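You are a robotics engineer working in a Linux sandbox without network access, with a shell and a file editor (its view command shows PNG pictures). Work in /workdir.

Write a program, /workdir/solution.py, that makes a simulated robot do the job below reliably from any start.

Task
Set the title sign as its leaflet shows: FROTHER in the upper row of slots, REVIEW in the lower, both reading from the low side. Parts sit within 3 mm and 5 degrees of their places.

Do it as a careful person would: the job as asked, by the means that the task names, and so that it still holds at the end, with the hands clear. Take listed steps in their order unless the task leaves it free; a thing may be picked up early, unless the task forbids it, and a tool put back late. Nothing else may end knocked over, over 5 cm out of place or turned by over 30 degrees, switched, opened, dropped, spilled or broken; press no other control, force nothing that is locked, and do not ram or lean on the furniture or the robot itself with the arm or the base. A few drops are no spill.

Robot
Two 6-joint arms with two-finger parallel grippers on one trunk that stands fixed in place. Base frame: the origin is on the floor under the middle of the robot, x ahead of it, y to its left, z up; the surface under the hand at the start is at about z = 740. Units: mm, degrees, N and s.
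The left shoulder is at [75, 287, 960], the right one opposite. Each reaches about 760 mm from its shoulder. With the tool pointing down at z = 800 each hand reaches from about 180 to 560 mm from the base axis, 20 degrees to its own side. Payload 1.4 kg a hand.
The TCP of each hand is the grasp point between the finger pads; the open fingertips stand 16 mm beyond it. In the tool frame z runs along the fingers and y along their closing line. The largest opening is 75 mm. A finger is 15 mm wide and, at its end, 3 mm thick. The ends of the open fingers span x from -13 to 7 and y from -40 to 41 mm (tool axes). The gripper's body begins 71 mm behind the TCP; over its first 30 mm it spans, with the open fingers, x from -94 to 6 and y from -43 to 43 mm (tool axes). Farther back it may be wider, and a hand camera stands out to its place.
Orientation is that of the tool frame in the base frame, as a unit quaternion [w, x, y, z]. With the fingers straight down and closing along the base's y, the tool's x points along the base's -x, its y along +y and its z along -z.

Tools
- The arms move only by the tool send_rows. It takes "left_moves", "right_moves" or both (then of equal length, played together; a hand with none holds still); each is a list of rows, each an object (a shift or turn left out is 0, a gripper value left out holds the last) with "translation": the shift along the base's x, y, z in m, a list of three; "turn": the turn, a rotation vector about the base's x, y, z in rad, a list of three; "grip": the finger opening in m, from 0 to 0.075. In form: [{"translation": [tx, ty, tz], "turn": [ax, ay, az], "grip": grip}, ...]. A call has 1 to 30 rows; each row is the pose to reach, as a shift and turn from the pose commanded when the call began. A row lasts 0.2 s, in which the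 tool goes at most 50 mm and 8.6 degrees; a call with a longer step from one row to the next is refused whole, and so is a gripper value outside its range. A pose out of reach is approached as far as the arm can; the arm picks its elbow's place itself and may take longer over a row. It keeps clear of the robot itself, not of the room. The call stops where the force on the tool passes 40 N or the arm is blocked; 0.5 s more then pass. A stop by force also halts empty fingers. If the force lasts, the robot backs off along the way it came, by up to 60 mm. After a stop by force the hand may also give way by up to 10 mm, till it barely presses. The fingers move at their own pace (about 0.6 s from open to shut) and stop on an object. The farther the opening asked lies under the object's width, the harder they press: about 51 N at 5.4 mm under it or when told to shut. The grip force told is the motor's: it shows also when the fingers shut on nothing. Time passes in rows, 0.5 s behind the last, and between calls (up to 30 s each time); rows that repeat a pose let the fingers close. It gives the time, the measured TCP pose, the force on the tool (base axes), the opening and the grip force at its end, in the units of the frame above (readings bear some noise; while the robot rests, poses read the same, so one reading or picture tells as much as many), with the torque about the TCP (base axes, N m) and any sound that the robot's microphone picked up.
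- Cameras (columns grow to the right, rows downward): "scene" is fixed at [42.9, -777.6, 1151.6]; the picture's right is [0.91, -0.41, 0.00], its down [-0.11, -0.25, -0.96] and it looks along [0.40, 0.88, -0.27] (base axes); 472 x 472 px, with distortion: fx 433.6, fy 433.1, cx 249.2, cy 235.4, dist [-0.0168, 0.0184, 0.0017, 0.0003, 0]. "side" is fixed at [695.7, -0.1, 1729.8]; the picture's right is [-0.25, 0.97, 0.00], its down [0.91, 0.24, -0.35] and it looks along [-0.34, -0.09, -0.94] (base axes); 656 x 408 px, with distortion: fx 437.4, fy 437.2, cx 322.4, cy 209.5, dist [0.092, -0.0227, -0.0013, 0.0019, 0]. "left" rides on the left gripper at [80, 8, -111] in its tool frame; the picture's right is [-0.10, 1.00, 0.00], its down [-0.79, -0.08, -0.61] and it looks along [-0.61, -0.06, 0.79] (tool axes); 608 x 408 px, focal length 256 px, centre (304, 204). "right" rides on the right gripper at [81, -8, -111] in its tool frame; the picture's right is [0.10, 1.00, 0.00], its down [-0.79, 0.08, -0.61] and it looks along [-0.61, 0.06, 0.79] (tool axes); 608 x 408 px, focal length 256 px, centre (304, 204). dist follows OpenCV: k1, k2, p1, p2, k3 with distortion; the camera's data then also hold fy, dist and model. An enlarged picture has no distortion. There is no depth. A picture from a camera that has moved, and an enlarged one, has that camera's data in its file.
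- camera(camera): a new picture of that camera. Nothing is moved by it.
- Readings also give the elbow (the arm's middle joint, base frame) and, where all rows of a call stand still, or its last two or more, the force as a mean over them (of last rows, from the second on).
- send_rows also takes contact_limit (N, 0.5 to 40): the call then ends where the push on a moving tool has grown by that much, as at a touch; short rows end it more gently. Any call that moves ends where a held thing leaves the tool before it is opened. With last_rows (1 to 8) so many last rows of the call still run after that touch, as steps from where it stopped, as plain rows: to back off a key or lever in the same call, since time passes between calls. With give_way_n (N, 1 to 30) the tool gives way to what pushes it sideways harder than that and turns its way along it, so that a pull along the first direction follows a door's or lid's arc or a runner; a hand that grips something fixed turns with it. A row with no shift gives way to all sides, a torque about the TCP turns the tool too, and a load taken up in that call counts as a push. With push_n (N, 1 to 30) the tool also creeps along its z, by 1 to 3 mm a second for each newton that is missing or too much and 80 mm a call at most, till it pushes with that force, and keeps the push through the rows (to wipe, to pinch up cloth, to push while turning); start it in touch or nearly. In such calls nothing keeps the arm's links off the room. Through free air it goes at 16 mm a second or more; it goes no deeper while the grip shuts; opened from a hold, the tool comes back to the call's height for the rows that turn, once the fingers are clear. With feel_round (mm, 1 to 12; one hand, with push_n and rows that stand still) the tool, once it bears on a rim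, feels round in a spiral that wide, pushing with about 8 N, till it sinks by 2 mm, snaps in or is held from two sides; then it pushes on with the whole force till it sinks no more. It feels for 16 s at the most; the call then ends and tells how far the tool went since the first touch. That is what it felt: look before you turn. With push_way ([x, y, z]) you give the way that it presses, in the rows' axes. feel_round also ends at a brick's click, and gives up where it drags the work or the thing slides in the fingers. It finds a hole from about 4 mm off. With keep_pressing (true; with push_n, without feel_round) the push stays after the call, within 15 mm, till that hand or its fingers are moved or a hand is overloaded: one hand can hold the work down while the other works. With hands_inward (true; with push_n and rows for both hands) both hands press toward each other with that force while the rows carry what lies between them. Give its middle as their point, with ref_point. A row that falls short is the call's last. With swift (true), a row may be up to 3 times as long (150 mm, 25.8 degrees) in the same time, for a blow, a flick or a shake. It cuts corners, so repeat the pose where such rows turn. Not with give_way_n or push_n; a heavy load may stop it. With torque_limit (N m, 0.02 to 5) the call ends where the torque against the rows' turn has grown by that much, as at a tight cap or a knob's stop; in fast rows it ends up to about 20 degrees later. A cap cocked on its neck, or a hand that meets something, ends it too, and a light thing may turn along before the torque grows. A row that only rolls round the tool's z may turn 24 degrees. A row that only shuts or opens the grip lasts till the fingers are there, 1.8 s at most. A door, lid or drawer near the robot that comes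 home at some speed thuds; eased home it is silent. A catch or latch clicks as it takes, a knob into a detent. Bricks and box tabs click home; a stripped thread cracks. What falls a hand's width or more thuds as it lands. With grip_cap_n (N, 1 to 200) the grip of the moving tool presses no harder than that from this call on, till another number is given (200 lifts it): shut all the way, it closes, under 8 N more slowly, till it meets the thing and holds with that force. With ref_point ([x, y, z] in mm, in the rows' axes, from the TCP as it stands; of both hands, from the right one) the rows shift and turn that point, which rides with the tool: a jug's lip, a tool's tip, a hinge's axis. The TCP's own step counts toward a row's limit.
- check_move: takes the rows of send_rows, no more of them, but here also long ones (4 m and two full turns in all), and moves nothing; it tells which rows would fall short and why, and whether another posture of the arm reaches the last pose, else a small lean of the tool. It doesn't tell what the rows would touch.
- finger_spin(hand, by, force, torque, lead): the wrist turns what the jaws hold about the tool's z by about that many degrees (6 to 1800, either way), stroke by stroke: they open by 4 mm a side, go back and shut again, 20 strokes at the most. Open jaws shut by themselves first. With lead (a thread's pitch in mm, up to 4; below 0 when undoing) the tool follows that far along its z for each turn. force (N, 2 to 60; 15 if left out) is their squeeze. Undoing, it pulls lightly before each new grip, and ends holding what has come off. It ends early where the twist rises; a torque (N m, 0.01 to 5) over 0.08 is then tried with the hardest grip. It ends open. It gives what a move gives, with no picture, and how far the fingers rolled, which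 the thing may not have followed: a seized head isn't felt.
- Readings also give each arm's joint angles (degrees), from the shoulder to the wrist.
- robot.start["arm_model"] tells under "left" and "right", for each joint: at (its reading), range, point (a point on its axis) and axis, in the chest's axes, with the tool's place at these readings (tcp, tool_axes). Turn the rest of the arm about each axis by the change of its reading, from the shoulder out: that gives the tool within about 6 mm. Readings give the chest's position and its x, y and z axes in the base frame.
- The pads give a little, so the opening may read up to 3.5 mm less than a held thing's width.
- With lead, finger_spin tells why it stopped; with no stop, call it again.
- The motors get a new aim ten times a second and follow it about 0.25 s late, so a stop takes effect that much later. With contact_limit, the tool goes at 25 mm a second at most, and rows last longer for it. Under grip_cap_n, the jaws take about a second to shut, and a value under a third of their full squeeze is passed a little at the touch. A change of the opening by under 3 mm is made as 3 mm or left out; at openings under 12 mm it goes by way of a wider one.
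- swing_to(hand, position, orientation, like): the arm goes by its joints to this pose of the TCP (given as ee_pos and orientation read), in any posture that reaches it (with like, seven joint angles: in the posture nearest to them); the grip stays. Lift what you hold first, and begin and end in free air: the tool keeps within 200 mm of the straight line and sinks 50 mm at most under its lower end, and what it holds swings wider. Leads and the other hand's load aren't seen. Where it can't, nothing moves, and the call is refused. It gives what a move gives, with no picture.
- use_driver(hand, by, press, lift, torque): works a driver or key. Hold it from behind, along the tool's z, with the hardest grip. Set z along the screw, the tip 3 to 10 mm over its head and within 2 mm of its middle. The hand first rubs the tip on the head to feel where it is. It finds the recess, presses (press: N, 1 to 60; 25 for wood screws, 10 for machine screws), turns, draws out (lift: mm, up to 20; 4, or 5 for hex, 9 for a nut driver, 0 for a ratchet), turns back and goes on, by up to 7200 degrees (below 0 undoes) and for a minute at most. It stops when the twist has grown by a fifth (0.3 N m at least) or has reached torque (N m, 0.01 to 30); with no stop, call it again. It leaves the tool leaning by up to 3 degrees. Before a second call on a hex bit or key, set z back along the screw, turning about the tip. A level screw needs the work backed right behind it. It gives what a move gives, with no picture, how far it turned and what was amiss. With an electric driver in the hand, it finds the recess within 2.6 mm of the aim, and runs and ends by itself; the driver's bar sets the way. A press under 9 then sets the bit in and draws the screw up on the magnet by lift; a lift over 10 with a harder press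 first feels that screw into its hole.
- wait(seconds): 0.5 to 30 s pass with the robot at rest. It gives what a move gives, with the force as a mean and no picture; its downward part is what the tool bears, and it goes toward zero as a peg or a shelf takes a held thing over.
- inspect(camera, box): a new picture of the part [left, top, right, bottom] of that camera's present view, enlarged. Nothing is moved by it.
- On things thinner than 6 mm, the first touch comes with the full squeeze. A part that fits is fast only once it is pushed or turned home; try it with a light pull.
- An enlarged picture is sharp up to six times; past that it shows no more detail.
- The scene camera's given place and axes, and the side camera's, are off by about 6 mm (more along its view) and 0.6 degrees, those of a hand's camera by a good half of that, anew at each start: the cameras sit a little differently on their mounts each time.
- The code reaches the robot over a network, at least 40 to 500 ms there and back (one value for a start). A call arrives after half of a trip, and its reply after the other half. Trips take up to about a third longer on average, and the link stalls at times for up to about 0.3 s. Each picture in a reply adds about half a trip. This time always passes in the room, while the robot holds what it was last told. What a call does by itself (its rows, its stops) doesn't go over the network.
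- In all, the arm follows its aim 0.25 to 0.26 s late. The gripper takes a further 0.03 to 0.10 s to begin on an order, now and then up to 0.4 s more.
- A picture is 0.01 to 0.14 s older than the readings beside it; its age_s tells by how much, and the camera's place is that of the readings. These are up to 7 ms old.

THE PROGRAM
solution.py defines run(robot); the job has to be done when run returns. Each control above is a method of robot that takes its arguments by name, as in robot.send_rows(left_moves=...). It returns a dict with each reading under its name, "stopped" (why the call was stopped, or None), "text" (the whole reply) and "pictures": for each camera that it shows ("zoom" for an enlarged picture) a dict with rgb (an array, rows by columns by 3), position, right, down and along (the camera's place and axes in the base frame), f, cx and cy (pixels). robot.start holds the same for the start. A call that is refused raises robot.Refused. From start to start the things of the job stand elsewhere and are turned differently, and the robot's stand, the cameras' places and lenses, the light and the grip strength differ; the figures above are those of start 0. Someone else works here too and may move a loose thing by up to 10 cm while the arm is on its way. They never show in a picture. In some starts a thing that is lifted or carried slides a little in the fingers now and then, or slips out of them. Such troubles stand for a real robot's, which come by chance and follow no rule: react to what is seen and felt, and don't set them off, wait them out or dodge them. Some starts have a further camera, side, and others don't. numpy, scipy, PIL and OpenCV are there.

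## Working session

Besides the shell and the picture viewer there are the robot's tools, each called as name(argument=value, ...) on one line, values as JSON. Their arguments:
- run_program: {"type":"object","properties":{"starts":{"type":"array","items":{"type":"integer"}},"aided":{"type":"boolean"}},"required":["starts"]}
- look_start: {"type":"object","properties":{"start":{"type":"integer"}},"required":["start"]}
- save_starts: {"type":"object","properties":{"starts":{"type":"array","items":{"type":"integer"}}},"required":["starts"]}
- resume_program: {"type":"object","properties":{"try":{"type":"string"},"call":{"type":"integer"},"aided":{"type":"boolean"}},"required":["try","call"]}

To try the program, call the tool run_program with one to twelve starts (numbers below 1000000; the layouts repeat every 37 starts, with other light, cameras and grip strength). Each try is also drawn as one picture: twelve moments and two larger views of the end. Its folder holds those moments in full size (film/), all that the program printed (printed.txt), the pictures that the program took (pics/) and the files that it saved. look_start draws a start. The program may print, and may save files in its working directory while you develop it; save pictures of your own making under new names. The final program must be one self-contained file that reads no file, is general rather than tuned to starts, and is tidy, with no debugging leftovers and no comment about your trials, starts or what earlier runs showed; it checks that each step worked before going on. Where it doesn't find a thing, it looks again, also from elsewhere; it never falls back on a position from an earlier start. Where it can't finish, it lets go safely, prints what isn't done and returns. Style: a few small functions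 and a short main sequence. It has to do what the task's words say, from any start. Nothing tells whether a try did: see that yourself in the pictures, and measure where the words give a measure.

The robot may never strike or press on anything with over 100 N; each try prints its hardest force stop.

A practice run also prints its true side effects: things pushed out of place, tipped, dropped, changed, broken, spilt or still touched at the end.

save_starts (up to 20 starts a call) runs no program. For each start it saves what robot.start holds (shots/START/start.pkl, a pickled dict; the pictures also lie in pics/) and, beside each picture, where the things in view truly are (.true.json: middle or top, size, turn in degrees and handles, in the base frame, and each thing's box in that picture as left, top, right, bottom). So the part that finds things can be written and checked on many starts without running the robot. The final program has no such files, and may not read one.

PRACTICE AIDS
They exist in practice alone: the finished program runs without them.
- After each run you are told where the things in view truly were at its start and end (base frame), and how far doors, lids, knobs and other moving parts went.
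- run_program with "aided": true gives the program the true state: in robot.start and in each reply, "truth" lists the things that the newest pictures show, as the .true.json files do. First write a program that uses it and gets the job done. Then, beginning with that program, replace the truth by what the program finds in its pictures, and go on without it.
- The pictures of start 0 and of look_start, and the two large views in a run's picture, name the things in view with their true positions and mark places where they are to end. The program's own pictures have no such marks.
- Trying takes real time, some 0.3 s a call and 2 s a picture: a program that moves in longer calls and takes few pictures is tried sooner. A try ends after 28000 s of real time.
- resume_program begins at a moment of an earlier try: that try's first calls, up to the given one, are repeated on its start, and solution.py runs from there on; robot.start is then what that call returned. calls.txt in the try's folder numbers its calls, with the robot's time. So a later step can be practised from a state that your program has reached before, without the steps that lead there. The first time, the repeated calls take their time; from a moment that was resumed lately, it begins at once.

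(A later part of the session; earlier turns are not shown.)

run_program(starts=[0,2,8,9,14,15,16,21], aided=true)

```text
start 0: the program ran to its end; ended at 55 s after 67 calls; force stops 0; side effects: none; picture: runs/007_start0/film.png
truly, at the start (base frame, mm): stepped sign base middle [559.0, -8.0, 781.0], turned -89.0 degrees; f letter block middle [434.0, 145.0, 771.0], turned -93.0 degrees; r letter block middle [331.0, 81.0, 771.0], turned 94.0 degrees; o letter block middle [299.0, 147.0, 771.0], turned 64.0 degrees; t letter block middle [375.0, 94.0, 771.0], turned -52.0 degrees; h letter block middle [357.0, 163.0, 771.0], turned -173.0 degrees; e letter block middle [327.0, -99.0, 771.0], turned 112.0 degrees; r letter block middle [456.0, -162.0, 771.0], turned 173.0 degrees; r letter block middle [420.0, -112.0, 771.0], turned -25.0 degrees; e letter block middle [357.0, -23.0, 771.0], turned -70.0 degrees; v letter block middle [423.0, -35.0, 771.0], turned -64.0 degrees; i letter block middle [367.0, -179.0, 771.0], turned -158.0 degrees; e letter block middle [471.0, 54.0, 771.0], turned 60.0 degrees; w letter block middle [246.0, -87.0, 771.0], turned -41.0 degrees; l letter block middle [280.0, -180.0, 771.0], turned -71.0 degrees; p letter block middle [280.0, 45.0, 771.0], turned -75.0 degrees
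truly, at the end (base frame, mm): stepped sign base middle [559.0, -8.0, 781.0], turned -89.0 degrees; f letter block middle [434.0, 145.0, 771.0], turned -93.0 degrees; r letter block middle [331.0, 81.0, 771.0], turned 94.0 degrees; o letter block middle [299.0, 147.0, 771.0], turned 64.0 degrees; t letter block middle [375.0, 94.0, 771.0], turned -52.0 degrees; h letter block middle [357.0, 163.0, 771.0], turned -173.0 degrees; e letter block middle [327.0, -99.0, 771.0], turned 112.0 degrees; r letter block middle [456.0, -162.0, 771.0], turned 173.0 degrees; r letter block middle [420.0, -112.0, 771.0], turned -25.0 degrees; e letter block middle [357.0, -23.0, 771.0], turned -70.0 degrees; v letter block middle [423.0, -35.0, 771.0], turned -64.0 degrees; i letter block middle [367.0, -179.0, 771.0], turned -158.0 degrees; e letter block middle [471.0, 54.0, 771.0], turned 60.0 degrees; w letter block middle [246.0, -87.0, 771.0], turned -41.0 degrees; address label middle [505.0, -360.0, 815.0], turned -90.0 degrees; tamper box middle [335.0, -325.0, 760.0], turned 0.0 degrees

start 2: the program ran to its end; ended at 55 s after 64 calls; force stops 0; side effects: none; picture: runs/007_start2/film.png
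truly, at the start (base frame, mm): stepped sign base middle [596.0, -142.0, 781.0], turned 92.0 degrees; f letter block middle [480.0, -198.0, 771.0], turned 106.0 degrees; r letter block middle [257.0, 50.0, 771.0], turned -168.0 degrees; o letter block middle [430.0, -185.0, 771.0], turned -156.0 degrees; t letter block middle [365.0, -299.0, 771.0], turned -47.0 degrees; h letter block middle [423.0, -71.0, 771.0], turned -5.0 degrees; e letter block middle [360.0, 39.0, 771.0], turned -177.0 degrees; r letter block middle [510.0, -53.0, 771.0], turned 122.0 degrees; r letter block middle [431.0, -6.0, 771.0], turned 3.0 degrees; e letter block middle [321.0, -155.0, 771.0], turned -36.0 degrees; v letter block middle [493.0, -101.0, 771.0], turned -173.0 degrees; i letter block middle [444.0, -321.0, 771.0], turned -162.0 degrees; e letter block middle [374.0, -216.0, 771.0], turned -92.0 degrees; w letter block middle [448.0, 60.0, 771.0], turned 33.0 degrees; p letter block middle [280.0, -5.0, 771.0], turned -75.0 degrees; l letter block middle [280.0, -230.0, 771.0], turned -71.0 degrees
truly, at the end (base frame, mm): stepped sign base middle [596.0, -142.0, 781.0], turned 92.0 degrees; f letter block middle [480.0, -198.0, 771.0], turned 106.0 degrees; r letter block middle [257.0, 50.0, 771.0], turned -168.0 degrees; o letter block middle [430.0, -185.0, 771.0], turned -156.0 degrees; t letter block middle [365.0, -299.0, 771.0], turned -47.0 degrees; h letter block middle [423.0, -71.0, 771.0], turned -5.0 degrees; e letter block middle [360.0, 39.0, 771.0], turned -177.0 degrees; r letter block middle [510.0, -53.0, 771.0], turned 122.0 degrees; r letter block middle [431.0, -6.0, 771.0], turned 3.0 degrees; e letter block middle [321.0, -155.0, 771.0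], turned -36.0 degrees; v letter block middle [493.0, -101.0, 771.0], turned -173.0 degrees; i letter block middle [444.0, -321.0, 771.0], turned -162.0 degrees; e letter block middle [374.0, -216.0, 771.0], turned -92.0 degrees; w letter block middle [448.0, 60.0, 771.0], turned 33.0 degrees; address label middle [505.0, -410.0, 815.0], turned -90.0 degrees; tamper box middle [335.0, -375.0, 760.0], turned 0.0 degrees
none left 4

start 8: the program ran to its end; ended at 71 s after 64 calls; force stops 0; side effects: none; picture: runs/007_start8/film.png
truly, at the start (base frame, mm): stepped sign base middle [590.0, -187.0, 781.0], turned -89.0 degrees; f letter block middle [678.0, -393.0, 771.0], turned 70.0 degrees; r letter block middle [462.0, -219.0, 771.0], turned -83.0 degrees; o letter block middle [381.0, -57.0, 771.0], turned 88.0 degrees; t letter block middle [446.0, -43.0, 771.0], turned -107.0 degrees; h letter block middle [298.0, -39.0, 771.0], turned 120.0 degrees; e letter block middle [379.0, -149.0, 771.0], turned -109.0 degrees; r letter block middle [340.0, -250.0, 771.0], turned -87.0 degrees; r letter block middle [500.0, -97.0, 771.0], turned 125.0 degrees; e letter block middle [685.0, -61.0, 771.0], turned 90.0 degrees; v letter block middle [490.0, -340.0, 771.0], turned -53.0 degrees; i letter block middle [429.0, -356.0, 771.0], turned 34.0 degrees; e letter block middle [706.0, -228.0, 771.0], turned -109.0 degrees; w letter block middle [394.0, -299.0, 771.0], turned 11.0 degrees; p letter block middle [330.0, -105.0, 771.0], turned -75.0 degrees; l letter block middle [330.0, -330.0, 771.0], turned -71.0 degrees
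truly, at the end (base frame, mm): stepped sign base middle [590.0, -187.0, 781.0], turned -89.0 degrees; f letter block middle [678.0, -393.0, 771.0], turned 70.0 degrees; r letter block middle [462.0, -219.0, 771.0], turned -83.0 degrees; o letter block middle [381.0, -57.0, 771.0], turned 88.0 degrees; t letter block middle [446.0, -43.0, 771.0], turned -107.0 degrees; h letter block middle [298.0, -39.0, 771.0], turned 120.0 degrees; e letter block middle [379.0, -149.0, 771.0], turned -109.0 degrees; r letter block middle [340.0, -250.0, 771.0], turned -87.0 degrees; r letter block middle [500.0, -97.0, 771.0], turned 125.0 degrees; e letter block middle [685.0, -61.0, 771.0], turned 90.0 degrees; v letter block middle [490.0, -340.0, 771.0], turned -53.0 degrees; i letter block middle [429.0, -356.0, 771.0], turned 34.0 degrees; e letter block middle [706.0, -228.0, 771.0], turned -109.0 degrees; w letter block middle [394.0, -299.0, 771.0], turned 11.0 degrees; l letter block middle [330.0, -330.0, 771.0], turned -71.0 degrees; orange t-shirt middle [360.0, 345.0, 749.0], its own corners (two of the hem, then the upper outer ends) [[388.0, 360.0, 748.0], [466.0, 439.0, 755.0], [440.0, 120.0, 741.0], [461.0, 412.0, 748.0]], the middle of its top edge [484.0, 375.0, 742.0], 46% lying open
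none left 4

start 9: the program ran to its end; ended at 56 s after 67 calls; force stops 0; side effects: none; picture: runs/007_start9/film.png
truly, at the start (base frame, mm): stepped sign base middle [567.0, -90.0, 781.0], turned -88.0 degrees; f letter block middle [370.0, -217.0, 771.0], turned 144.0 degrees; r letter block middle [362.0, -16.0, 771.0], turned 33.0 degrees; o letter block middle [367.0, 61.0, 771.0], turned 31.0 degrees; t letter block middle [424.0, -161.0, 771.0], turned 137.0 degrees; h letter block middle [616.0, 163.0, 771.0], turned 61.0 degrees; e letter block middle [426.0, -84.0, 771.0], turned -13.0 degrees; r letter block middle [477.0, -5.0, 771.0], turned -171.0 degrees; r letter block middle [457.0, -235.0, 771.0], turned -118.0 degrees; e letter block middle [476.0, 136.0, 771.0], turned -44.0 degrees; v letter block middle [293.0, -265.0, 771.0], turned -178.0 degrees; i letter block middle [368.0, -147.0, 771.0], turned -41.0 degrees; e letter block middle [412.0, 180.0, 771.0], turned 8.0 degrees; w letter block middle [274.0, -27.0, 771.0], turned 105.0 degrees; l letter block middle [280.0, -180.0, 771.0], turned -71.0 degrees; p letter block middle [280.0, 45.0, 771.0], turned -75.0 degrees
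truly, at the end (base frame, mm): stepped sign base middle [567.0, -90.0, 781.0], turned -88.0 degrees; f letter block middle [370.0, -217.0, 771.0], turned 144.0 degrees; r letter block middle [362.0, -16.0, 771.0], turned 33.0 degrees; o letter block middle [367.0, 61.0, 771.0], turned 31.0 degrees; t letter block middle [424.0, -161.0, 771.0], turned 137.0 degrees; h letter block middle [616.0, 163.0, 771.0], turned 61.0 degrees; e letter block middle [426.0, -84.0, 771.0], turned -13.0 degrees; r letter block middle [477.0, -5.0, 771.0], turned -171.0 degrees; r letter block middle [457.0, -235.0, 771.0], turned -118.0 degrees; e letter block middle [476.0, 136.0, 771.0], turned -44.0 degrees; v letter block middle [293.0, -265.0, 771.0], turned -178.0 degrees; i letter block middle [368.0, -147.0, 771.0], turned -41.0 degrees; e letter block middle [412.0, 180.0, 771.0], turned 8.0 degrees; w letter block middle [274.0, -27.0, 771.0], turned 105.0 degrees; address label middle [505.0, -360.0, 815.0], turned -90.0 degrees; tamper box middle [335.0, -325.0, 760.0], turned 0.0 degrees

start 14: the program ran to its end; ended at 53 s after 67 calls; force stops 0; side effects: none; picture: runs/007_start14/film.png
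truly, at the start (base frame, mm): stepped sign base middle [587.0, -38.0, 781.0], turned -91.0 degrees; f letter block middle [500.0, -25.0, 771.0], turned -55.0 degrees; r letter block middle [689.0, -30.0, 771.0], turned 19.0 degrees; o letter block middle [475.0, 115.0, 771.0], turned -34.0 degrees; t letter block middle [456.0, 39.0, 771.0], turned -73.0 degrees; h letter block middle [497.0, -158.0, 771.0], turned -151.0 degrees; e letter block middle [480.0, 164.0, 771.0], turned -24.0 degrees; r letter block middle [477.0, -109.0, 771.0], turned -37.0 degrees; r letter block middle [559.0, 178.0, 771.0], turned 75.0 degrees; e letter block middle [331.0, -116.0, 771.0], turned -109.0 degrees; v letter block middle [428.0, -212.0, 771.0], turned -148.0 degrees; i letter block middle [387.0, -107.0, 771.0], turned -9.0 degrees; e letter block middle [685.0, 50.0, 771.0], turned 46.0 degrees; w letter block middle [403.0, -26.0, 771.0], turned 110.0 degrees; l letter block middle [330.0, -180.0, 771.0], turned -71.0 degrees; p letter block middle [330.0, 45.0, 771.0], turned -75.0 degrees
truly, at the end (base frame, mm): stepped sign base middle [587.0, -38.0, 781.0], turned -91.0 degrees; f letter block middle [500.0, -25.0, 771.0], turned -55.0 degrees; r letter block middle [689.0, -30.0, 771.0], turned 19.0 degrees; o letter block middle [475.0, 115.0, 771.0], turned -34.0 degrees; t letter block middle [456.0, 39.0, 771.0], turned -73.0 degrees; h letter block middle [497.0, -158.0, 771.0], turned -151.0 degrees; e letter block middle [480.0, 164.0, 771.0], turned -24.0 degrees; r letter block middle [477.0, -109.0, 771.0], turned -37.0 degrees; r letter block middle [559.0, 178.0, 771.0], turned 75.0 degrees; e letter block middle [331.0, -116.0, 771.0],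 turned -109.0 degrees; v letter block middle [428.0, -212.0, 771.0], turned -148.0 degrees; i letter block middle [387.0, -107.0, 771.0], turned -9.0 degrees; e letter block middle [685.0, 50.0, 771.0], turned 46.0 degrees; w letter block middle [403.0, -26.0, 771.0], turned 110.0 degrees; address label middle [555.0, -360.0, 815.0], turned -90.0 degrees; tamper box middle [385.0, -325.0, 760.0], turned 0.0 degrees

start 15: the program ran to its end; ended at 67 s after 61 calls; force stops 0; side effects: none; picture: runs/007_start15/film.png
truly, at the start (base frame, mm): stepped sign base middle [687.0, 73.0, 781.0], turned 92.0 degrees; f letter block middle [361.0, 226.0, 771.0], turned 156.0 degrees; r letter block middle [517.0, -241.0, 771.0], turned -28.0 degrees; o letter block middle [528.0, 79.0, 771.0], turned -18.0 degrees; t letter block middle [528.0, -171.0, 771.0], turned 15.0 degrees; h letter block middle [581.0, 76.0, 771.0], turned 111.0 degrees; e letter block middle [412.0, -77.0, 771.0], turned 151.0 degrees; r letter block middle [696.0, -178.0, 771.0], turned 158.0 degrees; r letter block middle [516.0, 27.0, 771.0], turned 6.0 degrees; e letter block middle [465.0, 216.0, 771.0], turned 90.0 degrees; v letter block middle [358.0, -204.0, 771.0], turned -137.0 degrees; i letter block middle [594.0, -203.0, 771.0], turned -35.0 degrees; e letter block middle [402.0, 170.0, 771.0], turned -131.0 degrees; w letter block middle [535.0, -109.0, 771.0], turned 147.0 degrees; p letter block middle [380.0, 95.0, 771.0], turned -75.0 degrees; brown carton left bottom flap middle [413.0, -510.0, 748.0], turned to 0.0 degrees (shut 90.0, open 0.0)
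truly, at the end (base frame, mm): stepped sign base middle [687.0, 73.0, 781.0], turned 92.0 degrees; f letter block middle [361.0, 226.0, 771.0], turned 156.0 degrees; r letter block middle [517.0, -241.0, 771.0], turned -28.0 degrees; o letter block middle [528.0, 79.0, 771.0], turned -18.0 degrees; t letter block middle [528.0, -171.0, 771.0], turned 15.0 degrees; h letter block middle [581.0, 76.0, 771.0], turned 111.0 degrees; e letter block middle [412.0, -77.0, 771.0], turned 151.0 degrees; r letter block middle [696.0, -178.0, 771.0], turned 158.0 degrees; r letter block middle [516.0, 27.0, 771.0], turned 6.0 degrees; e letter block middle [465.0, 216.0, 771.0], turned 90.0 degrees; v letter block middle [358.0, -204.0, 771.0], turned -137.0 degrees; i letter block middle [594.0, -203.0, 771.0], turned -35.0 degrees; e letter block middle [402.0, 170.0, 771.0], turned -131.0 degrees; w letter block middle [535.0, -109.0, 771.0], turned 147.0 degrees; capsule sleeve middle [445.0, -365.0, 760.0], turned 0.0 degrees; tamper box middle [435.0, -275.0, 760.0], turned 0.0 degrees
truly, parts that move: brown carton left bottom flap turns from 90 (shut) to 0 (open) degrees: 0 at the start, 0 to 0 on the way, 0 at the end
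none left 4
none right 4

start 16: the program ran to its end; ended at 63 s after 67 calls; force stops 0; side effects: none; picture: runs/007_start16/film.png
truly, at the start (base frame, mm): stepped sign base middle [548.0, -77.0, 781.0], turned -82.0 degrees; f letter block middle [365.0, -17.0, 771.0], turned -85.0 degrees; r letter block middle [344.0, -185.0, 771.0], turned -24.0 degrees; o letter block middle [385.0, 98.0, 771.0], turned -31.0 degrees; t letter block middle [568.0, 126.0, 771.0], turned -23.0 degrees; h letter block middle [287.0, -105.0, 771.0], turned -77.0 degrees; e letter block middle [436.0, -296.0, 771.0], turned -94.0 degrees; r letter block middle [367.0, 33.0, 771.0], turned 3.0 degrees; r letter block middle [265.0, -296.0, 771.0], turned 61.0 degrees; e letter block middle [430.0, -96.0, 771.0], turned -174.0 degrees; v letter block middle [428.0, 1.0, 771.0], turned 60.0 degrees; i letter block middle [358.0, -251.0, 771.0], turned -179.0 degrees; e letter block middle [421.0, -247.0, 771.0], turned 161.0 degrees; w letter block middle [402.0, -144.0, 771.0], turned -112.0 degrees; l letter block middle [280.0, -230.0, 771.0], turned -71.0 degrees; orange t-shirt middle [310.0, 445.0, 749.0], its own corners (two of the hem, then the upper outer ends) [[338.0, 460.0, 748.0], [416.0, 539.0, 755.0], [390.0, 220.0, 741.0], [411.0, 512.0, 748.0]], the middle of its top edge [434.0, 475.0, 742.0], 46% lying open
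truly, at the end (base frame, mm): stepped sign base middle [548.0, -77.0, 781.0], turned -82.0 degrees; f letter block middle [365.0, -17.0, 771.0], turned -85.0 degrees; r letter block middle [344.0, -185.0, 771.0], turned -24.0 degrees; o letter block middle [385.0, 98.0, 771.0], turned -31.0 degrees; t letter block middle [568.0, 126.0, 771.0], turned -23.0 degrees; h letter block middle [287.0, -105.0, 771.0], turned -77.0 degrees; e letter block middle [436.0, -296.0, 771.0], turned -94.0 degrees; r letter block middle [367.0, 33.0, 771.0], turned 3.0 degrees; r letter block middle [265.0, -296.0, 771.0], turned 61.0 degrees; e letter block middle [430.0, -96.0, 771.0], turned -174.0 degrees; v letter block middle [428.0, 1.0, 771.0], turned 60.0 degrees; i letter block middle [358.0, -251.0, 771.0], turned -179.0 degrees; e letter block middle [421.0, -247.0, 771.0], turned 161.0 degrees; w letter block middle [402.0, -144.0, 771.0], turned -112.0 degrees; address label middle [505.0, -410.0, 815.0], turned -90.0 degrees; tamper box middle [335.0, -375.0, 760.0], turned 0.0 degrees

start 21: the program ran to its end; ended at 55 s after 67 calls; force stops 0; side effects: none; picture: runs/007_start21/film.png
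truly, at the start (base frame, mm): stepped sign base middle [582.0, 4.0, 781.0], turned -88.0 degrees; f letter block middle [399.0, 46.0, 771.0], turned 86.0 degrees; r letter block middle [661.0, 239.0, 771.0], turned 122.0 degrees; o letter block middle [368.0, 238.0, 771.0], turned -36.0 degrees; t letter block middle [313.0, 156.0, 771.0], turned 0.0 degrees; h letter block middle [463.0, 106.0, 771.0], turned 32.0 degrees; e letter block middle [369.0, 161.0, 771.0], turned 134.0 degrees; r letter block middle [667.0, 72.0, 771.0], turned -97.0 degrees; r letter block middle [554.0, -214.0, 771.0], turned -151.0 degrees; e letter block middle [371.0, -71.0, 771.0], turned -101.0 degrees; v letter block middle [460.0, -99.0, 771.0], turned -156.0 degrees; i letter block middle [469.0, 16.0, 771.0], turned 138.0 degrees; e letter block middle [492.0, -47.0, 771.0], turned -97.0 degrees; w letter block middle [444.0, 204.0, 771.0], turned -135.0 degrees; p letter block middle [330.0, 95.0, 771.0], turned -75.0 degrees; l letter block middle [330.0, -130.0, 771.0], turned -71.0 degrees
truly, at the end (base frame, mm): stepped sign base middle [582.0, 4.0, 781.0], turned -88.0 degrees; f letter block middle [399.0, 46.0, 771.0], turned 86.0 degrees; r letter block middle [661.0, 239.0, 771.0], turned 122.0 degrees; o letter block middle [368.0, 238.0, 771.0], turned -36.0 degrees; t letter block middle [313.0, 156.0, 771.0], turned 0.0 degrees; h letter block middle [463.0, 106.0, 771.0], turned 32.0 degrees; e letter block middle [369.0, 161.0, 771.0], turned 134.0 degrees; r letter block middle [667.0, 72.0, 771.0], turned -97.0 degrees; r letter block middle [554.0, -214.0, 771.0], turned -151.0 degrees; e letter block middle [371.0, -71.0, 771.0], turned -101.0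 degrees; v letter block middle [460.0, -99.0, 771.0], turned -156.0 degrees; i letter block middle [469.0, 16.0, 771.0], turned 138.0 degrees; e letter block middle [492.0, -47.0, 771.0], turned -97.0 degrees; w letter block middle [444.0, 204.0, 771.0], turned -135.0 degrees; address label middle [555.0, -310.0, 815.0], turned -90.0 degrees; capsule sleeve middle [395.0, -365.0, 760.0], turned 0.0 degrees
```

```bash
cd /workdir && ls && ls src runs && cat src/a_arm.py && cat src/dev_survey.py
```

```text
__pycache__
cal.pkl
dev.py
kin.py
letters.pkl
lib0.py
pics
plot.py
runs
shots
solution.py
src
start0
t1.py
t2.py
t3.py
t4.py
t5.py
t6.py
v
vis0.py
runs:
003_start8
004_start0
005_start2
006_start0
006_start10
006_start9
007_start0
007_start14
007_start15
007_start16
007_start2
007_start21
007_start8
007_start9

src:
a_arm.py
dev_survey.py
"""Sets the title sign: FROTHER in the upper row of slots, REVIEW in the lower.

Poses are 4 x 4 matrices in mm. A letter's frame has x along its reading direction, y toward its
back and z up from its sole; the sign base's frame is laid out the same way.
"""
import itertools

import cv2
import numpy as np
from numpy.linalg import inv, norm
from scipy import ndimage
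from scipy.optimize import least_squares
from scipy.spatial import ConvexHull
from scipy.spatial.transform import Rotation

TABLE = 740.0


class Trouble(Exception):
    """A step could not be done or did not work."""


# ---------------------------------------------------------------- poses

def shift(x=0.0, y=0.0, z=0.0):
    pose = np.eye(4)
    pose[:3, 3] = x, y, z
    return pose


def twist(six):
    """The pose of a shift (mm) and a rotation vector (rad)."""
    pose = shift(*six[:3])
    pose[:3, :3] = cv2.Rodrigues(np.array(six[3:], float))[0]
    return pose


def untwist(pose):
    return np.r_[pose[:3, 3], Rotation.from_matrix(pose[:3, :3]).as_rotvec()]


def turn(x=0.0, y=0.0, z=0.0):
    return twist(np.radians([0, 0, 0, x, y, z]))


def standing(x, y, yaw):
    return shift(x, y, TABLE) @ turn(z=yaw)


def heading(pose):
    return np.degrees(np.arctan2(pose[1, 0], pose[0, 0]))


def apply(pose, points):
    return points @ np.swapaxes(pose[..., :3, :3], -1, -2) + pose[..., None, :3, 3]


def blend(a, b, parts):
    """The poses on the straight way from a (left out) to b."""
    step = untwist(inv(a) @ b)
    return [a @ twist(step * (i + 1) / parts) for i in range(parts)]


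def pointing(position, azimuth, tilt):
    """A tool pose that points `tilt` degrees off straight down, toward `azimuth`."""
    return shift(*position) @ turn(z=azimuth) @ turn(y=180 - tilt)


# ---------------------------------------------------------------- kinematics
# Joints, in degrees: pan, shoulder, elbow bend, wrist pitch, wrist yaw, roll.

UPPER_ARM, FOREARM, WRIST, CRANK, SHOULDER_OUT = 264.0, 252.2, 74.0, 13.76, 20.0
WRIST_TO_TCP = np.array([44.0, 0.0, 166.3])
LOWEST = np.array([-120, -45, 0, -88, -88, -118])
HIGHEST = np.array([120, 118, 150, 88, 88, 118])


def forward(shoulder, q):
    upper, fore, hand = np.radians(np.cumsum([q[1], q[2], q[3] + CRANK]))
    out, up = np.array([UPPER_ARM, FOREARM, WRIST]) @ [[np.sin(a), np.cos(a)] for a in (upper, fore, hand)]
    wrist = shift(*shoulder) @ turn(z=q[0]) @ shift(SHOULDER_OUT + out, 0, up)
    return wrist @ turn(y=np.degrees(hand)) @ turn(x=q[4]) @ turn(z=q[5]) @ shift(*WRIST_TO_TCP)


def inverse(shoulder, poses):
    """Joints for one pose or a stack of them; the elbow bend is negative out of reach."""
    axes = poses[..., :3, :3]
    x, y, z = np.moveaxis(poses[..., :3, 3] - axes @ WRIST_TO_TCP - shoulder, -1, 0)
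    pan = np.arctan2(y, x)
    cos, sin = np.cos(pan)[..., None], np.sin(pan)[..., None]
    out, across = cos * axes[..., 0, :] + sin * axes[..., 1, :], cos * axes[..., 1, :] - sin * axes[..., 0, :]
    hand = np.arctan2(out[..., 2], axes[..., 2, 2]) % (2 * np.pi)
    r, h = np.hypot(x, y) - SHOULDER_OUT - WRIST * np.sin(hand), z - WRIST * np.cos(hand)
    cos_bend = (r * r + h * h - UPPER_ARM ** 2 - FOREARM ** 2) / (2 * UPPER_ARM * FOREARM)
    bend = np.arccos(np.clip(cos_bend, -1, 1))
    upper = np.arctan2(r, h) - np.arctan2(FOREARM * np.sin(bend), UPPER_ARM + FOREARM * np.cos(bend))
    q = [pan, upper, bend - np.sqrt(2 * np.maximum(cos_bend - 1, 0)), hand - upper - bend - np.radians(CRANK),
         -np.arcsin(np.clip(across[..., 2], -1, 1)), np.arctan2(across[..., 0], across[..., 1])]
    return np.degrees(np.stack(q, -1))


def slack(q):
    """Degrees left before a joint's end, a straight elbow or a folded wrist."""
    keep_off = np.array([0, 0, 16, 0, 12, 0])
    return np.minimum(q - LOWEST - keep_off, HIGHEST - keep_off - q).min(-1)

import pickle
class Arm:
    def __init__(self, robot, name):
        self.robot, self.name, self.reading = robot, name, robot.start
        self.side = 1 if name == "left" else -1
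        self.shoulder = np.array([60.0, 300.0 * self.side, 0.0]) + robot.start["chest position"]
        self.aim = self.joints()
    def read_pose(self):
        w, x, y, z = self.reading[self.name + "_orientation"]
        return twist(np.r_[self.reading[self.name + "_ee_pos"], Rotation.from_quat([x, y, z, w]).as_rotvec()])
    def joints(self): return inverse(self.shoulder, self.read_pose())
    def drive(self, path, grip=None, speed=42, hold=0):
        points=[]
        for a,b in zip([self.aim,*path],path):
            fine=[forward(self.shoulder,a+(b-a)*t) for t in np.linspace(0,1,9)]
            steps=np.array([untwist(inv(p)@n) for p,n in zip(fine,fine[1:])])
            n=int(np.ceil(8*max(norm(steps[:,:3],axis=1).max()/speed,np.degrees(norm(steps[:,3:],axis=1).max())/8,0.01)))
            points+=[a+(b-a)*(i+1)/n for i in range(n)]
        points+=points[-1:]*hold
        for i in range(0,len(points),30):
            start=forward(self.shoulder,self.aim);rows=[]
            for q in points[i:i+30]:
                p=forward(self.shoulder,q)
                rows.append(dict(translation=list((p-start)[:3,3]/1000),turn=list(untwist(p@inv(start))[3:])))
                if grip is not None: rows[-1]['grip']=grip/1000
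            self.reading=self.robot.send_rows(**{self.name+'_moves':rows});self.aim=q
        if self.reading['stopped']: print('STOP',self.reading['stopped'])
def mosaic(robot,cam,box,nx,ny):
    x0,y0,x1,y1=box;w=(x1-x0)/nx;h=(y1-y0)/ny
    pics=[robot.inspect(camera=cam,box=[int(x0+i*w),int(y0+j*h),int(x0+(i+1)*w),int(y0+(j+1)*h)])['pictures']['zoom'] for j in range(ny) for i in range(nx)]
    for p in pics: p['rgb']=cv2.imencode('.jpg',p['rgb'],[1,98,cv2.IMWRITE_JPEG_SAMPLING_FACTOR,cv2.IMWRITE_JPEG_SAMPLING_FACTOR_444])[1]
    return pics
def view_pose(arm,target,az,el,dist):
    best=None
    for daz,dl,dd in sorted(itertools.product((0,-10,10,-20,20,-30,30),(0,8,-8,16),(0,-50,50,-100,-150)),key=lambda d:abs(d[0])+1.5*abs(d[1])+abs(d[2])/5):
        P=pointing(target,az+daz,90-el-dl-17)@turn(y=-17)@shift(0,0,-dist-dd)@turn(y=17)@shift(-80,0,111)
        q=inverse(arm.shoulder,P)
        if slack(q)>8 and P[2,3]>915 and q[2]<125 and abs(q[0])<75: return q,(daz,dl,dd)
    return None,None
def run(robot):
    arms=[Arm(robot,h) for h in('left','right')];out=[]
    b=[t for t in robot.start['truth'] if 'sign base' in t['name']][0];bc=np.array(b['centre'])
    for a in arms:
        a.park=inverse(a.shoulder,pointing([380,360*a.side,1090],10*a.side,40));a.drive([a.park],grip=0)
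    out.append(dict(tag='scene',pics=mosaic(robot,'scene',[0,0,472,472],1,1)+mosaic(robot,'scene',[0,158,472,472],3,2)))
    for a in arms:
        for k,(dx,az,el,dist) in enumerate([(-130,0,52,420),(-130,30,36,400),(-130,55,52,420),(-130,85,38,380),(20,85,50,330),(10,45,38,300),(0,10,45,300)]):
            q,d=view_pose(a,bc+[dx,0,-10],-az*a.side,el,dist)
            if q is None: print('none',a.name,k);continue
            a.drive([q],hold=1)
            out.append(dict(tag='hand',k=k,d=d,name=a.name,pics=mosaic(robot,a.name,[0,0,608,204],2,1),pose=a.read_pose(),aim=a.aim,w=a.reading[a.name+'_gripper_width']))
            if k==0:
                for g in(75,40,12):
                    a.drive([q],grip=g,hold=3)
                    out.append(dict(tag='fingers',name=a.name,pics=mosaic(robot,a.name,[182,150,426,313],1,1),pose=a.read_pose(),w=a.reading[a.name+'_gripper_width']))
                a.drive([q],grip=0,hold=2)
        a.drive([a.park])
    st=dict(robot.start);st['pictures']={k:{**v,'rgb':None} for k,v in st['pictures'].items()}
    pickle.dump(dict(out=out,start=st),open('z.pkl','wb'))
```

```bash
cd /workdir && cat vis0.py && cat lib0.py && cat t5.py
```

```text
import numpy as np, cv2
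from scipy.spatial import ConvexHull
from kin import rot,rvec,T
inv=np.linalg.inv
def apply(M,p): return p@M[:3,:3].T+M[:3,3]
def twist(d): return T(rot(d[3:]),d[:3])
def box(x0,x1,y0,y1,z0,z1): return np.array([[x,y,z] for x in(x0,x1) for y in(y0,y1) for z in(z0,z1)],float)
class Solid:
    def __init__(s,pieces,spacing):
        s.pieces=pieces;s.corners=np.vstack(pieces);hulls=[ConvexHull(p) for p in pieces]
        faces=[np.unique(h.equations.round(5)+0.0,axis=0) for h in hulls];most=max(map(len,faces))
        s.planes=np.array([np.vstack([f]+[f[:1]]*(most-len(f))) for f in faces],np.float32)
        rows=[]
        for h in hulls:
            for i,near in enumerate(h.neighbors):
                for k,j in enumerate(near):
                    n1,n2=h.equations[[i,j],:3]
                    if j>i and n1@n2<0.95:
                        a,b=h.points[np.delete(h.simplices[i],k)];L=np.linalg.norm(b-a);n=max(1,round(L/spacing))
                        rows+=[(a+(b-a)*(m+.5)/n,(b-a)/L,n1,n2) for m in range(n)]
        p,t,n1,n2=np.array(rows).transpose(1,0,2)
        c=(n1*n2).sum(1,keepdims=True);s1=np.sqrt(1-c*c)
        keep=(s.gap(p+.05*n1-.2*(n2-c*n1)/s1)>0)&(s.gap(p+.05*n2-.2*(n1-c*n2)/s1)>0)
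        s.points,s.tangents,s.n1,s.n2=p[keep],t[keep],n1[keep],n2[keep]
        s.crease=((s.n1*s.n2).sum(1)<.8)&(np.minimum(s.n1[:,2],s.n2[:,2])<.5)
        i=np.unique(s.points.round(1),axis=0,return_index=True)[1]
    def heights(s,p): return (p.astype(np.float32)@s.planes[...,:3].reshape(-1,3).T).reshape(len(p),*s.planes.shape[:2])+s.planes[...,3]
    def gap(s,p): return s.heights(p).max(2).min(1)
    def hides(s,p,eye):
        d=eye-p;p=p+d*(0.4/np.linalg.norm(d,axis=1,keepdims=True))
        a=s.heights(p);b=s.heights(eye[None]);t=a/(a-b+1e-9)
        enter=np.where(a>0,np.where(b>0,2,t),0).max(2);leave=np.where((a<=0)&(b>0),t,1).min(2)
        return (enter<leave).any(1)
def base_solid(low=22,step=5,yu=25,yl=-27,w=18.2,d=9.7,pitch=43,c=1.5,depth=12,spacing=5):
    P=[]
    def wall(x0,x1,y0,y1,top,cut): 
        return np.vstack([box(x0,x1,y0,y1,top-depth,top-c),box(*(np.array([x0,x1,y0,y1])+c*np.array(cut)),top,top)])
    for n,y,y0,y1,top in((7,yu,step,45,82),(6,yl,-45,step,low)):
        xs=[-156]+[(i-(n-1)/2)*pitch+s*w for i in range(n) for s in(-1,1)]+[156]
        P+=[box(-156,156,y0,y1,0,top-depth),wall(-156,156,y0,y-d,top,(0,0,0,-1)),wall(-156,156,y+d,y1,top,(0,0,1,0))]
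        P+=[wall(a,b,y0,y1,top,(a>-156,-1*(b<156),0,0)) for a,b in zip(xs[::2],xs[1::2])]
    return Solid(P,spacing)
def stroke(*xz): return np.array([[x,y,16+z] for x,z in xz for y in(-6,6)],float)
def bar(x0,x1,z0,z1): return stroke((x0,z0),(x1,z0),(x1,z1),(x0,z1))
def arc(x,z,r,a0,a1):
    A=np.radians(np.arange(a0,a1+1,30))
    return [stroke(*[(x+q*np.cos(a),z+q*np.sin(a)) for a in A[i:i+2] for q in(r,r-8)]) for i in range(len(A)-1)]
def slant(top,bottom,w,z=46): return stroke((top,z),(top+w,z),(bottom+w,0),(bottom,0))
def glyphs():
    stem=bar(-16,-8,0,46);F=[stem,bar(-8,16,38,46),bar(-8,11,19,27)];P=[stem,bar(-8,2.5,38,46),bar(-8,2.5,19,27)]+arc(2.5,32.5,13.5,-90,90)
    mirror=lambda L:L+[p*[-1,1,1] for p in L]
    return dict(F=F,E=F+[bar(-8,16,0,8)],P=P,R=P+[slant(-3,7,9,21)],L=[stem,bar(-8,16,0,8)],T=[bar(-16,16,38,46),bar(-4,4,0,38)],
      H=mirror([stem])+[bar(-8,8,19,27)],I=[bar(-10,10,0,8),bar(-4,4,8,38),bar(-10,10,38,46)],
      O=arc(0,30,16,0,180)+arc(0,16,16,180,360)+mirror([bar(8,16,16,30)]),V=mirror([slant(-16,-4.4,8.8)]),W=mirror([slant(-17.5,-11,6.6),slant(-3.3,-11,6.6,34)]))
LET={k:Solid(v+[box(-17.5,17.5,-9,9,0,16)],2.5) for k,v in glyphs().items()}
class View:
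    def __init__(s,pic):
        s.rgb=pic['rgb'];s.f=pic['f'];s.c=np.array([pic['cx'],pic['cy']])-.5
        R=np.column_stack([pic['right'],pic['down'],pic['along']]);u,_,v=np.linalg.svd(R);s.read=T(u@v,pic['position']);s.pose=s.read
        g=cv2.GaussianBlur(s.rgb.astype(np.float32),(0,0),0.8);lum=cv2.blur(g.mean(2),(21,21))[...,None]+20
        s.grad=[cv2.Sobel(g,-1,1,0)/8/lum,cv2.Sobel(g,-1,0,1)/8/lum];s.size=np.array(s.rgb.shape[1::-1])
        s.noise=np.median(np.linalg.norm(s.grad[0],axis=2))
        s.free=np.ones(s.rgb.shape[:2],np.uint8)
    def pixels(s,p): return p[...,:2]/np.maximum(p[...,2:],1)*s.f+s.c
def sample(im,uv):
    m=uv.astype(np.float32).reshape(len(uv),-1,2)
    return cv2.remap(im,m,None,cv2.INTER_LINEAR).reshape(*uv.shape[:-1],*im.shape[2:])
def outline(v,solid,M,others=()):
    """M: body in camera; returns idx, uv, normal"""
    eye=inv(M)[:3,3];d=eye-solid.points
    f1,f2=(d*solid.n1).sum(1)>0,(d*solid.n2).sum(1)>0
    i=np.flatnonzero((f1!=f2)|f1&solid.crease)
    i=i[sample(v.free,v.pixels(apply(M,solid.points[i]))[None])[0]>0] if len(i) else i
    i=i[~solid.hides(solid.points[i],eye)]
    for o,N in others:
        K=inv(N);i=i[~o.hides(apply(K@M,solid.points[i]),K[:3,3])]
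    uv=v.pixels(apply(M,solid.points[i]));t=v.pixels(apply(M,solid.points[i]+solid.tangents[i]))-uv
    return i,uv,t[:,::-1]*[1,-1]/np.linalg.norm(t,axis=1,keepdims=True)
def profile(v,uv,n,reach):
    s=np.arange(-reach-1,reach+2);t=n[:,::-1]*[1,-1]
    P=uv[:,None,None]+s[:,None,None]*n[:,None,None]+np.array([-1.5,0,1.5])[:,None]*t[:,None,None]
    gx,gy=(sample(g,P).mean(2) for g in v.grad)
    across=np.linalg.norm(gx*n[:,None,:1]+gy*n[:,None,1:],axis=2);along=np.linalg.norm(gx*t[:,None,:1]+gy*t[:,None,1:],axis=2)
    a,b,c=across[:,:-2],across[:,1:-1],across[:,2:]
    e=np.maximum(b-1.5*along[:,1:-1]-v.noise,0)
    return s[1:-1]+np.clip((a-c)/(2*(a-2*b+c)-1e-9),-.5,.5),np.where((b>a)&(b>=c),e/(e+0.02),0)
def jac(v,p,n):
    z=p[:,2:];g=v.f/z*np.c_[n,-(n*p[:,:2]).sum(1,keepdims=True)/z]
    return g
def refine(v,solid,M,sig,reaches=(10,5,3),others=()):
    M0=M;W=np.diag(1/np.square(sig))
    for reach in reaches:
        i,uv,n=outline(v,solid,M,others)
        if len(i)<10: return M,0,0
        off,st=profile(v,uv,n,reach);p=solid.points[i]
        g=jac(v,apply(M,p),n)@M[:3,:3];Jm=np.c_[g,np.cross(p,g)]
        D=inv(M0)@M;e0=np.r_[D[:3,3],rvec(D[:3,:3])];d=np.zeros(6)
        for s in np.geomspace(reach/2,max(reach/5,.7),6):
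            r=off-(Jm@d)[:,None];w=st*np.exp(-.5*(r/s)**2);w/=w.sum(1,keepdims=True)+.15
            ws=w.sum(1)/s**2/4
            d=np.linalg.solve(Jm.T*ws@Jm+W,Jm.T@((w*off).sum(1)/s**2/4)-W@e0)
        M=M@twist(d)
    r=off-(Jm@d)[:,None]
    return M,(st*np.exp(-.5*r**2)).max(1).mean(),len(i)
def edge_maps(v,k):
    g=cv2.resize(np.log(v.rgb.astype(np.float32)+20),None,fx=1/k,fy=1/k,interpolation=cv2.INTER_AREA)
    gx,gy=cv2.Sobel(g,-1,1,0)/8,cv2.Sobel(g,-1,0,1)/8;out=[]
    for a in np.arange(8)*np.pi/8:
        c,s=np.float32(np.cos(a)),np.float32(np.sin(a))
        e=np.maximum(np.linalg.norm(gx*c+gy*s,axis=2)-1.5*np.linalg.norm(gy*c-gx*s,axis=2),0);e=e/(e+.03)
        out.append(cv2.GaussianBlur(e,(0,0),.8)-cv2.GaussianBlur(e,(0,0),5))
    return np.array(out)
def search(v,solid,M,span=7,k=3,top=4):
    E=edge_maps(v,k);R=int(v.f*np.radians(span)/k);E=np.pad(E,((0,0),(R,R),(R,R)));res=[]
    for roll in np.radians([-4,-2,0,2,4]):
      for dz in(-10,0,10):
        N=T(rot([0,0,roll]),[0,0,dz])@M
        i,uv,n=outline(v,solid,N);b=np.round(np.arctan2(n[:,1],n[:,0])/np.pi*8).astype(int)%8
        S=np.zeros((2*R+1,2*R+1),np.float32)
        for (x,y),o in zip(np.clip(((uv+.5)/k).astype(int),0,v.size//k-1),b): S+=E[o,y:y+2*R+1,x:x+2*R+1]
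        y,x=np.unravel_index(S.argmax(),S.shape);c=uv.mean(0)-v.c;a=np.r_[c,v.f];bb=a+[(x-R)*k,(y-R)*k,0]
        res.append((S.max(),T(rot(np.cross(a,bb)/np.linalg.norm(a)/np.linalg.norm(bb)))@N))
    res.sort(key=lambda x:-x[0]);return [r[1] for r in res[:top]]
def draw(v,solid,M,im=None,col=(0,0,255),others=()):
    if im is None: im=(255*(v.rgb[:,:,::-1]/255.)**0.6).astype(np.uint8).copy()
    for x,y in outline(v,solid,M,others)[1]: cv2.circle(im,(int(x*16),int(y*16)),10,col,-1,cv2.LINE_AA,4)
    return im
def gripper(w):
    P=[box(-94,12,-48,48,-100,-71)]
    for s in(-1,1): P.append(np.array([[x,s*(w/2+y),z] for x,y,z in[(7,0,16),(-13,0,16),(7,3,16),(-13,3,16),(12,0,-71),(12,27,-71),(-90,0,-71),(-90,27,-71)]]))
    return P
def mask_gripper(v,M,w):
    m=np.zeros_like(v.free)
    for p in gripper(w): cv2.fillConvexPoly(m,cv2.convexHull(v.pixels(apply(M,p)).astype(np.int32)),1)
    k=int(v.f/256*8)*2+1;v.free=1-cv2.dilate(m,np.ones((k,k),np.uint8))
def planar(x,y,yaw,z=740): return T(rot([0,0,np.radians(yaw)]),[x,y,z])
import json,glob,pickle,cv2,numpy as np
def load(i):
    s=pickle.load(open(f'/workdir/shots/{i}/start.pkl','rb'))
    th={}
    for f in glob.glob(f'/workdir/shots/{i}/pics/*.true.json'):
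        for t in json.load(open(f))['things']:
            if 'centre' not in t or 'size' not in t: 
                th[(t['name'],'x')]=t;continue
            th[(t['name'],tuple(t['centre']))]=t
    return s,list(th.values())
import pickle,sys,time
from vis0 import *
from kin import *
from scipy.optimize import least_squares
np.set_printoptions(precision=2,suppress=True,linewidth=200)
B=base_solid()
def err(A,B_):
    return np.r_[A[:3,3]-B_[:3,3],np.degrees(rvec(A[:3,:3]@B_[:3,:3].T))]
out={}
for s in (0,9,10):
    D=pickle.load(open(f'runs/006_start{s}/z.pkl','rb'));t=[t for t in D['start']['truth'] if 'base' in t['name']][0];BP=planar(*t['centre'][:2],t['yaw'])
    for h in('left','right'):
        K=Kin(D['start'],h);O=[o for o in D['out'] if o['tag']=='hand' and o['cam']==h];Z=[o for o in D['out'] if o['tag']=='handzoom' and o['cam']==h];V=[];VZ=[]
        for L,src in((V,O),(VZ,Z)):
          for o in src:
            v=View(o['pic']);P=readpose(o['r'],h);v.mount=inv(P)@v.read;mask_gripper(v,inv(v.mount),75);v.q=K.ik(P,np.radians(o['r'][h+'_joint angles'])[J])[0];L.append(v)
        for v in V:
            M,q,n=max((refine(v,B,M,[30,30,30,.1,.1,.1]) for M in search(v,B,inv(v.read)@BP,span=10,k=2,top=8)),key=lambda x:x[1]*x[2]**.5);v.pose=BP@inv(M);v.qual=q
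        def pred(x,v): return twist(np.r_[x[12:14],0,0,0,np.radians(x[14])])@K.fk(v.q+np.radians(x[:6]))@v.mount@twist(np.r_[x[6:9],np.radians(x[9:12])])
        sg=np.r_[[3]*6,[3]*3,[.4]*3,.4,.4,.3];x=np.zeros(15)
        for it in range(3):
            x=least_squares(lambda x:np.concatenate([err(v.pose,pred(x,v))/[2,2,2,.5,.5,.5] for v in V]+[x/sg]),x,loss='cauchy').x
            for v,z in zip(V,VZ):
                M,v.qual,n=refine(v,B,inv(pred(x,v))@BP,[8,8,8,.03,.03,.03],(10,6,4,3,3));v.pose=BP@inv(M)
                M,z.qual,n=refine(z,B,M,[8,8,8,.03,.03,.03],(4,3,3));z.pose=BP@inv(M)
        print(s,h,x)
        Es=np.array([err(v.pose@inv(v.mount),pred(x,v)@inv(v.mount)) for v in V]);print(' rms',Es.std(0),'zoom-full',np.array([err(z.pose@inv(v.mount),v.pose@inv(v.mount)) for v,z in zip(V,VZ)]).std(0),'qual',np.mean([v.qual for v in V]))
        if s==0 and h=='left':
            for v,e in zip(V,Es): print('   %.2f'%v.qual,e,np.degrees(K.ik(v.pose@inv(v.mount@twist(np.r_[x[6:9],np.radians(x[9:12])])),v.q)[0]-v.q),np.degrees(v.q).round())
            cv2.imwrite('v/a.jpg',np.vstack([np.hstack([draw(v,B,inv(v.pose)@BP) for v in V[j*3:j*3+3]]) for j in range(2)]),[1,90])
        out[s,h]=(K,BP,[(v.q,v.pose,v.mount,z.pose,o['cmd']) for v,z,o in zip(V,VZ,O)])
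pickle.dump(out,open('cal.pkl','wb'))
```

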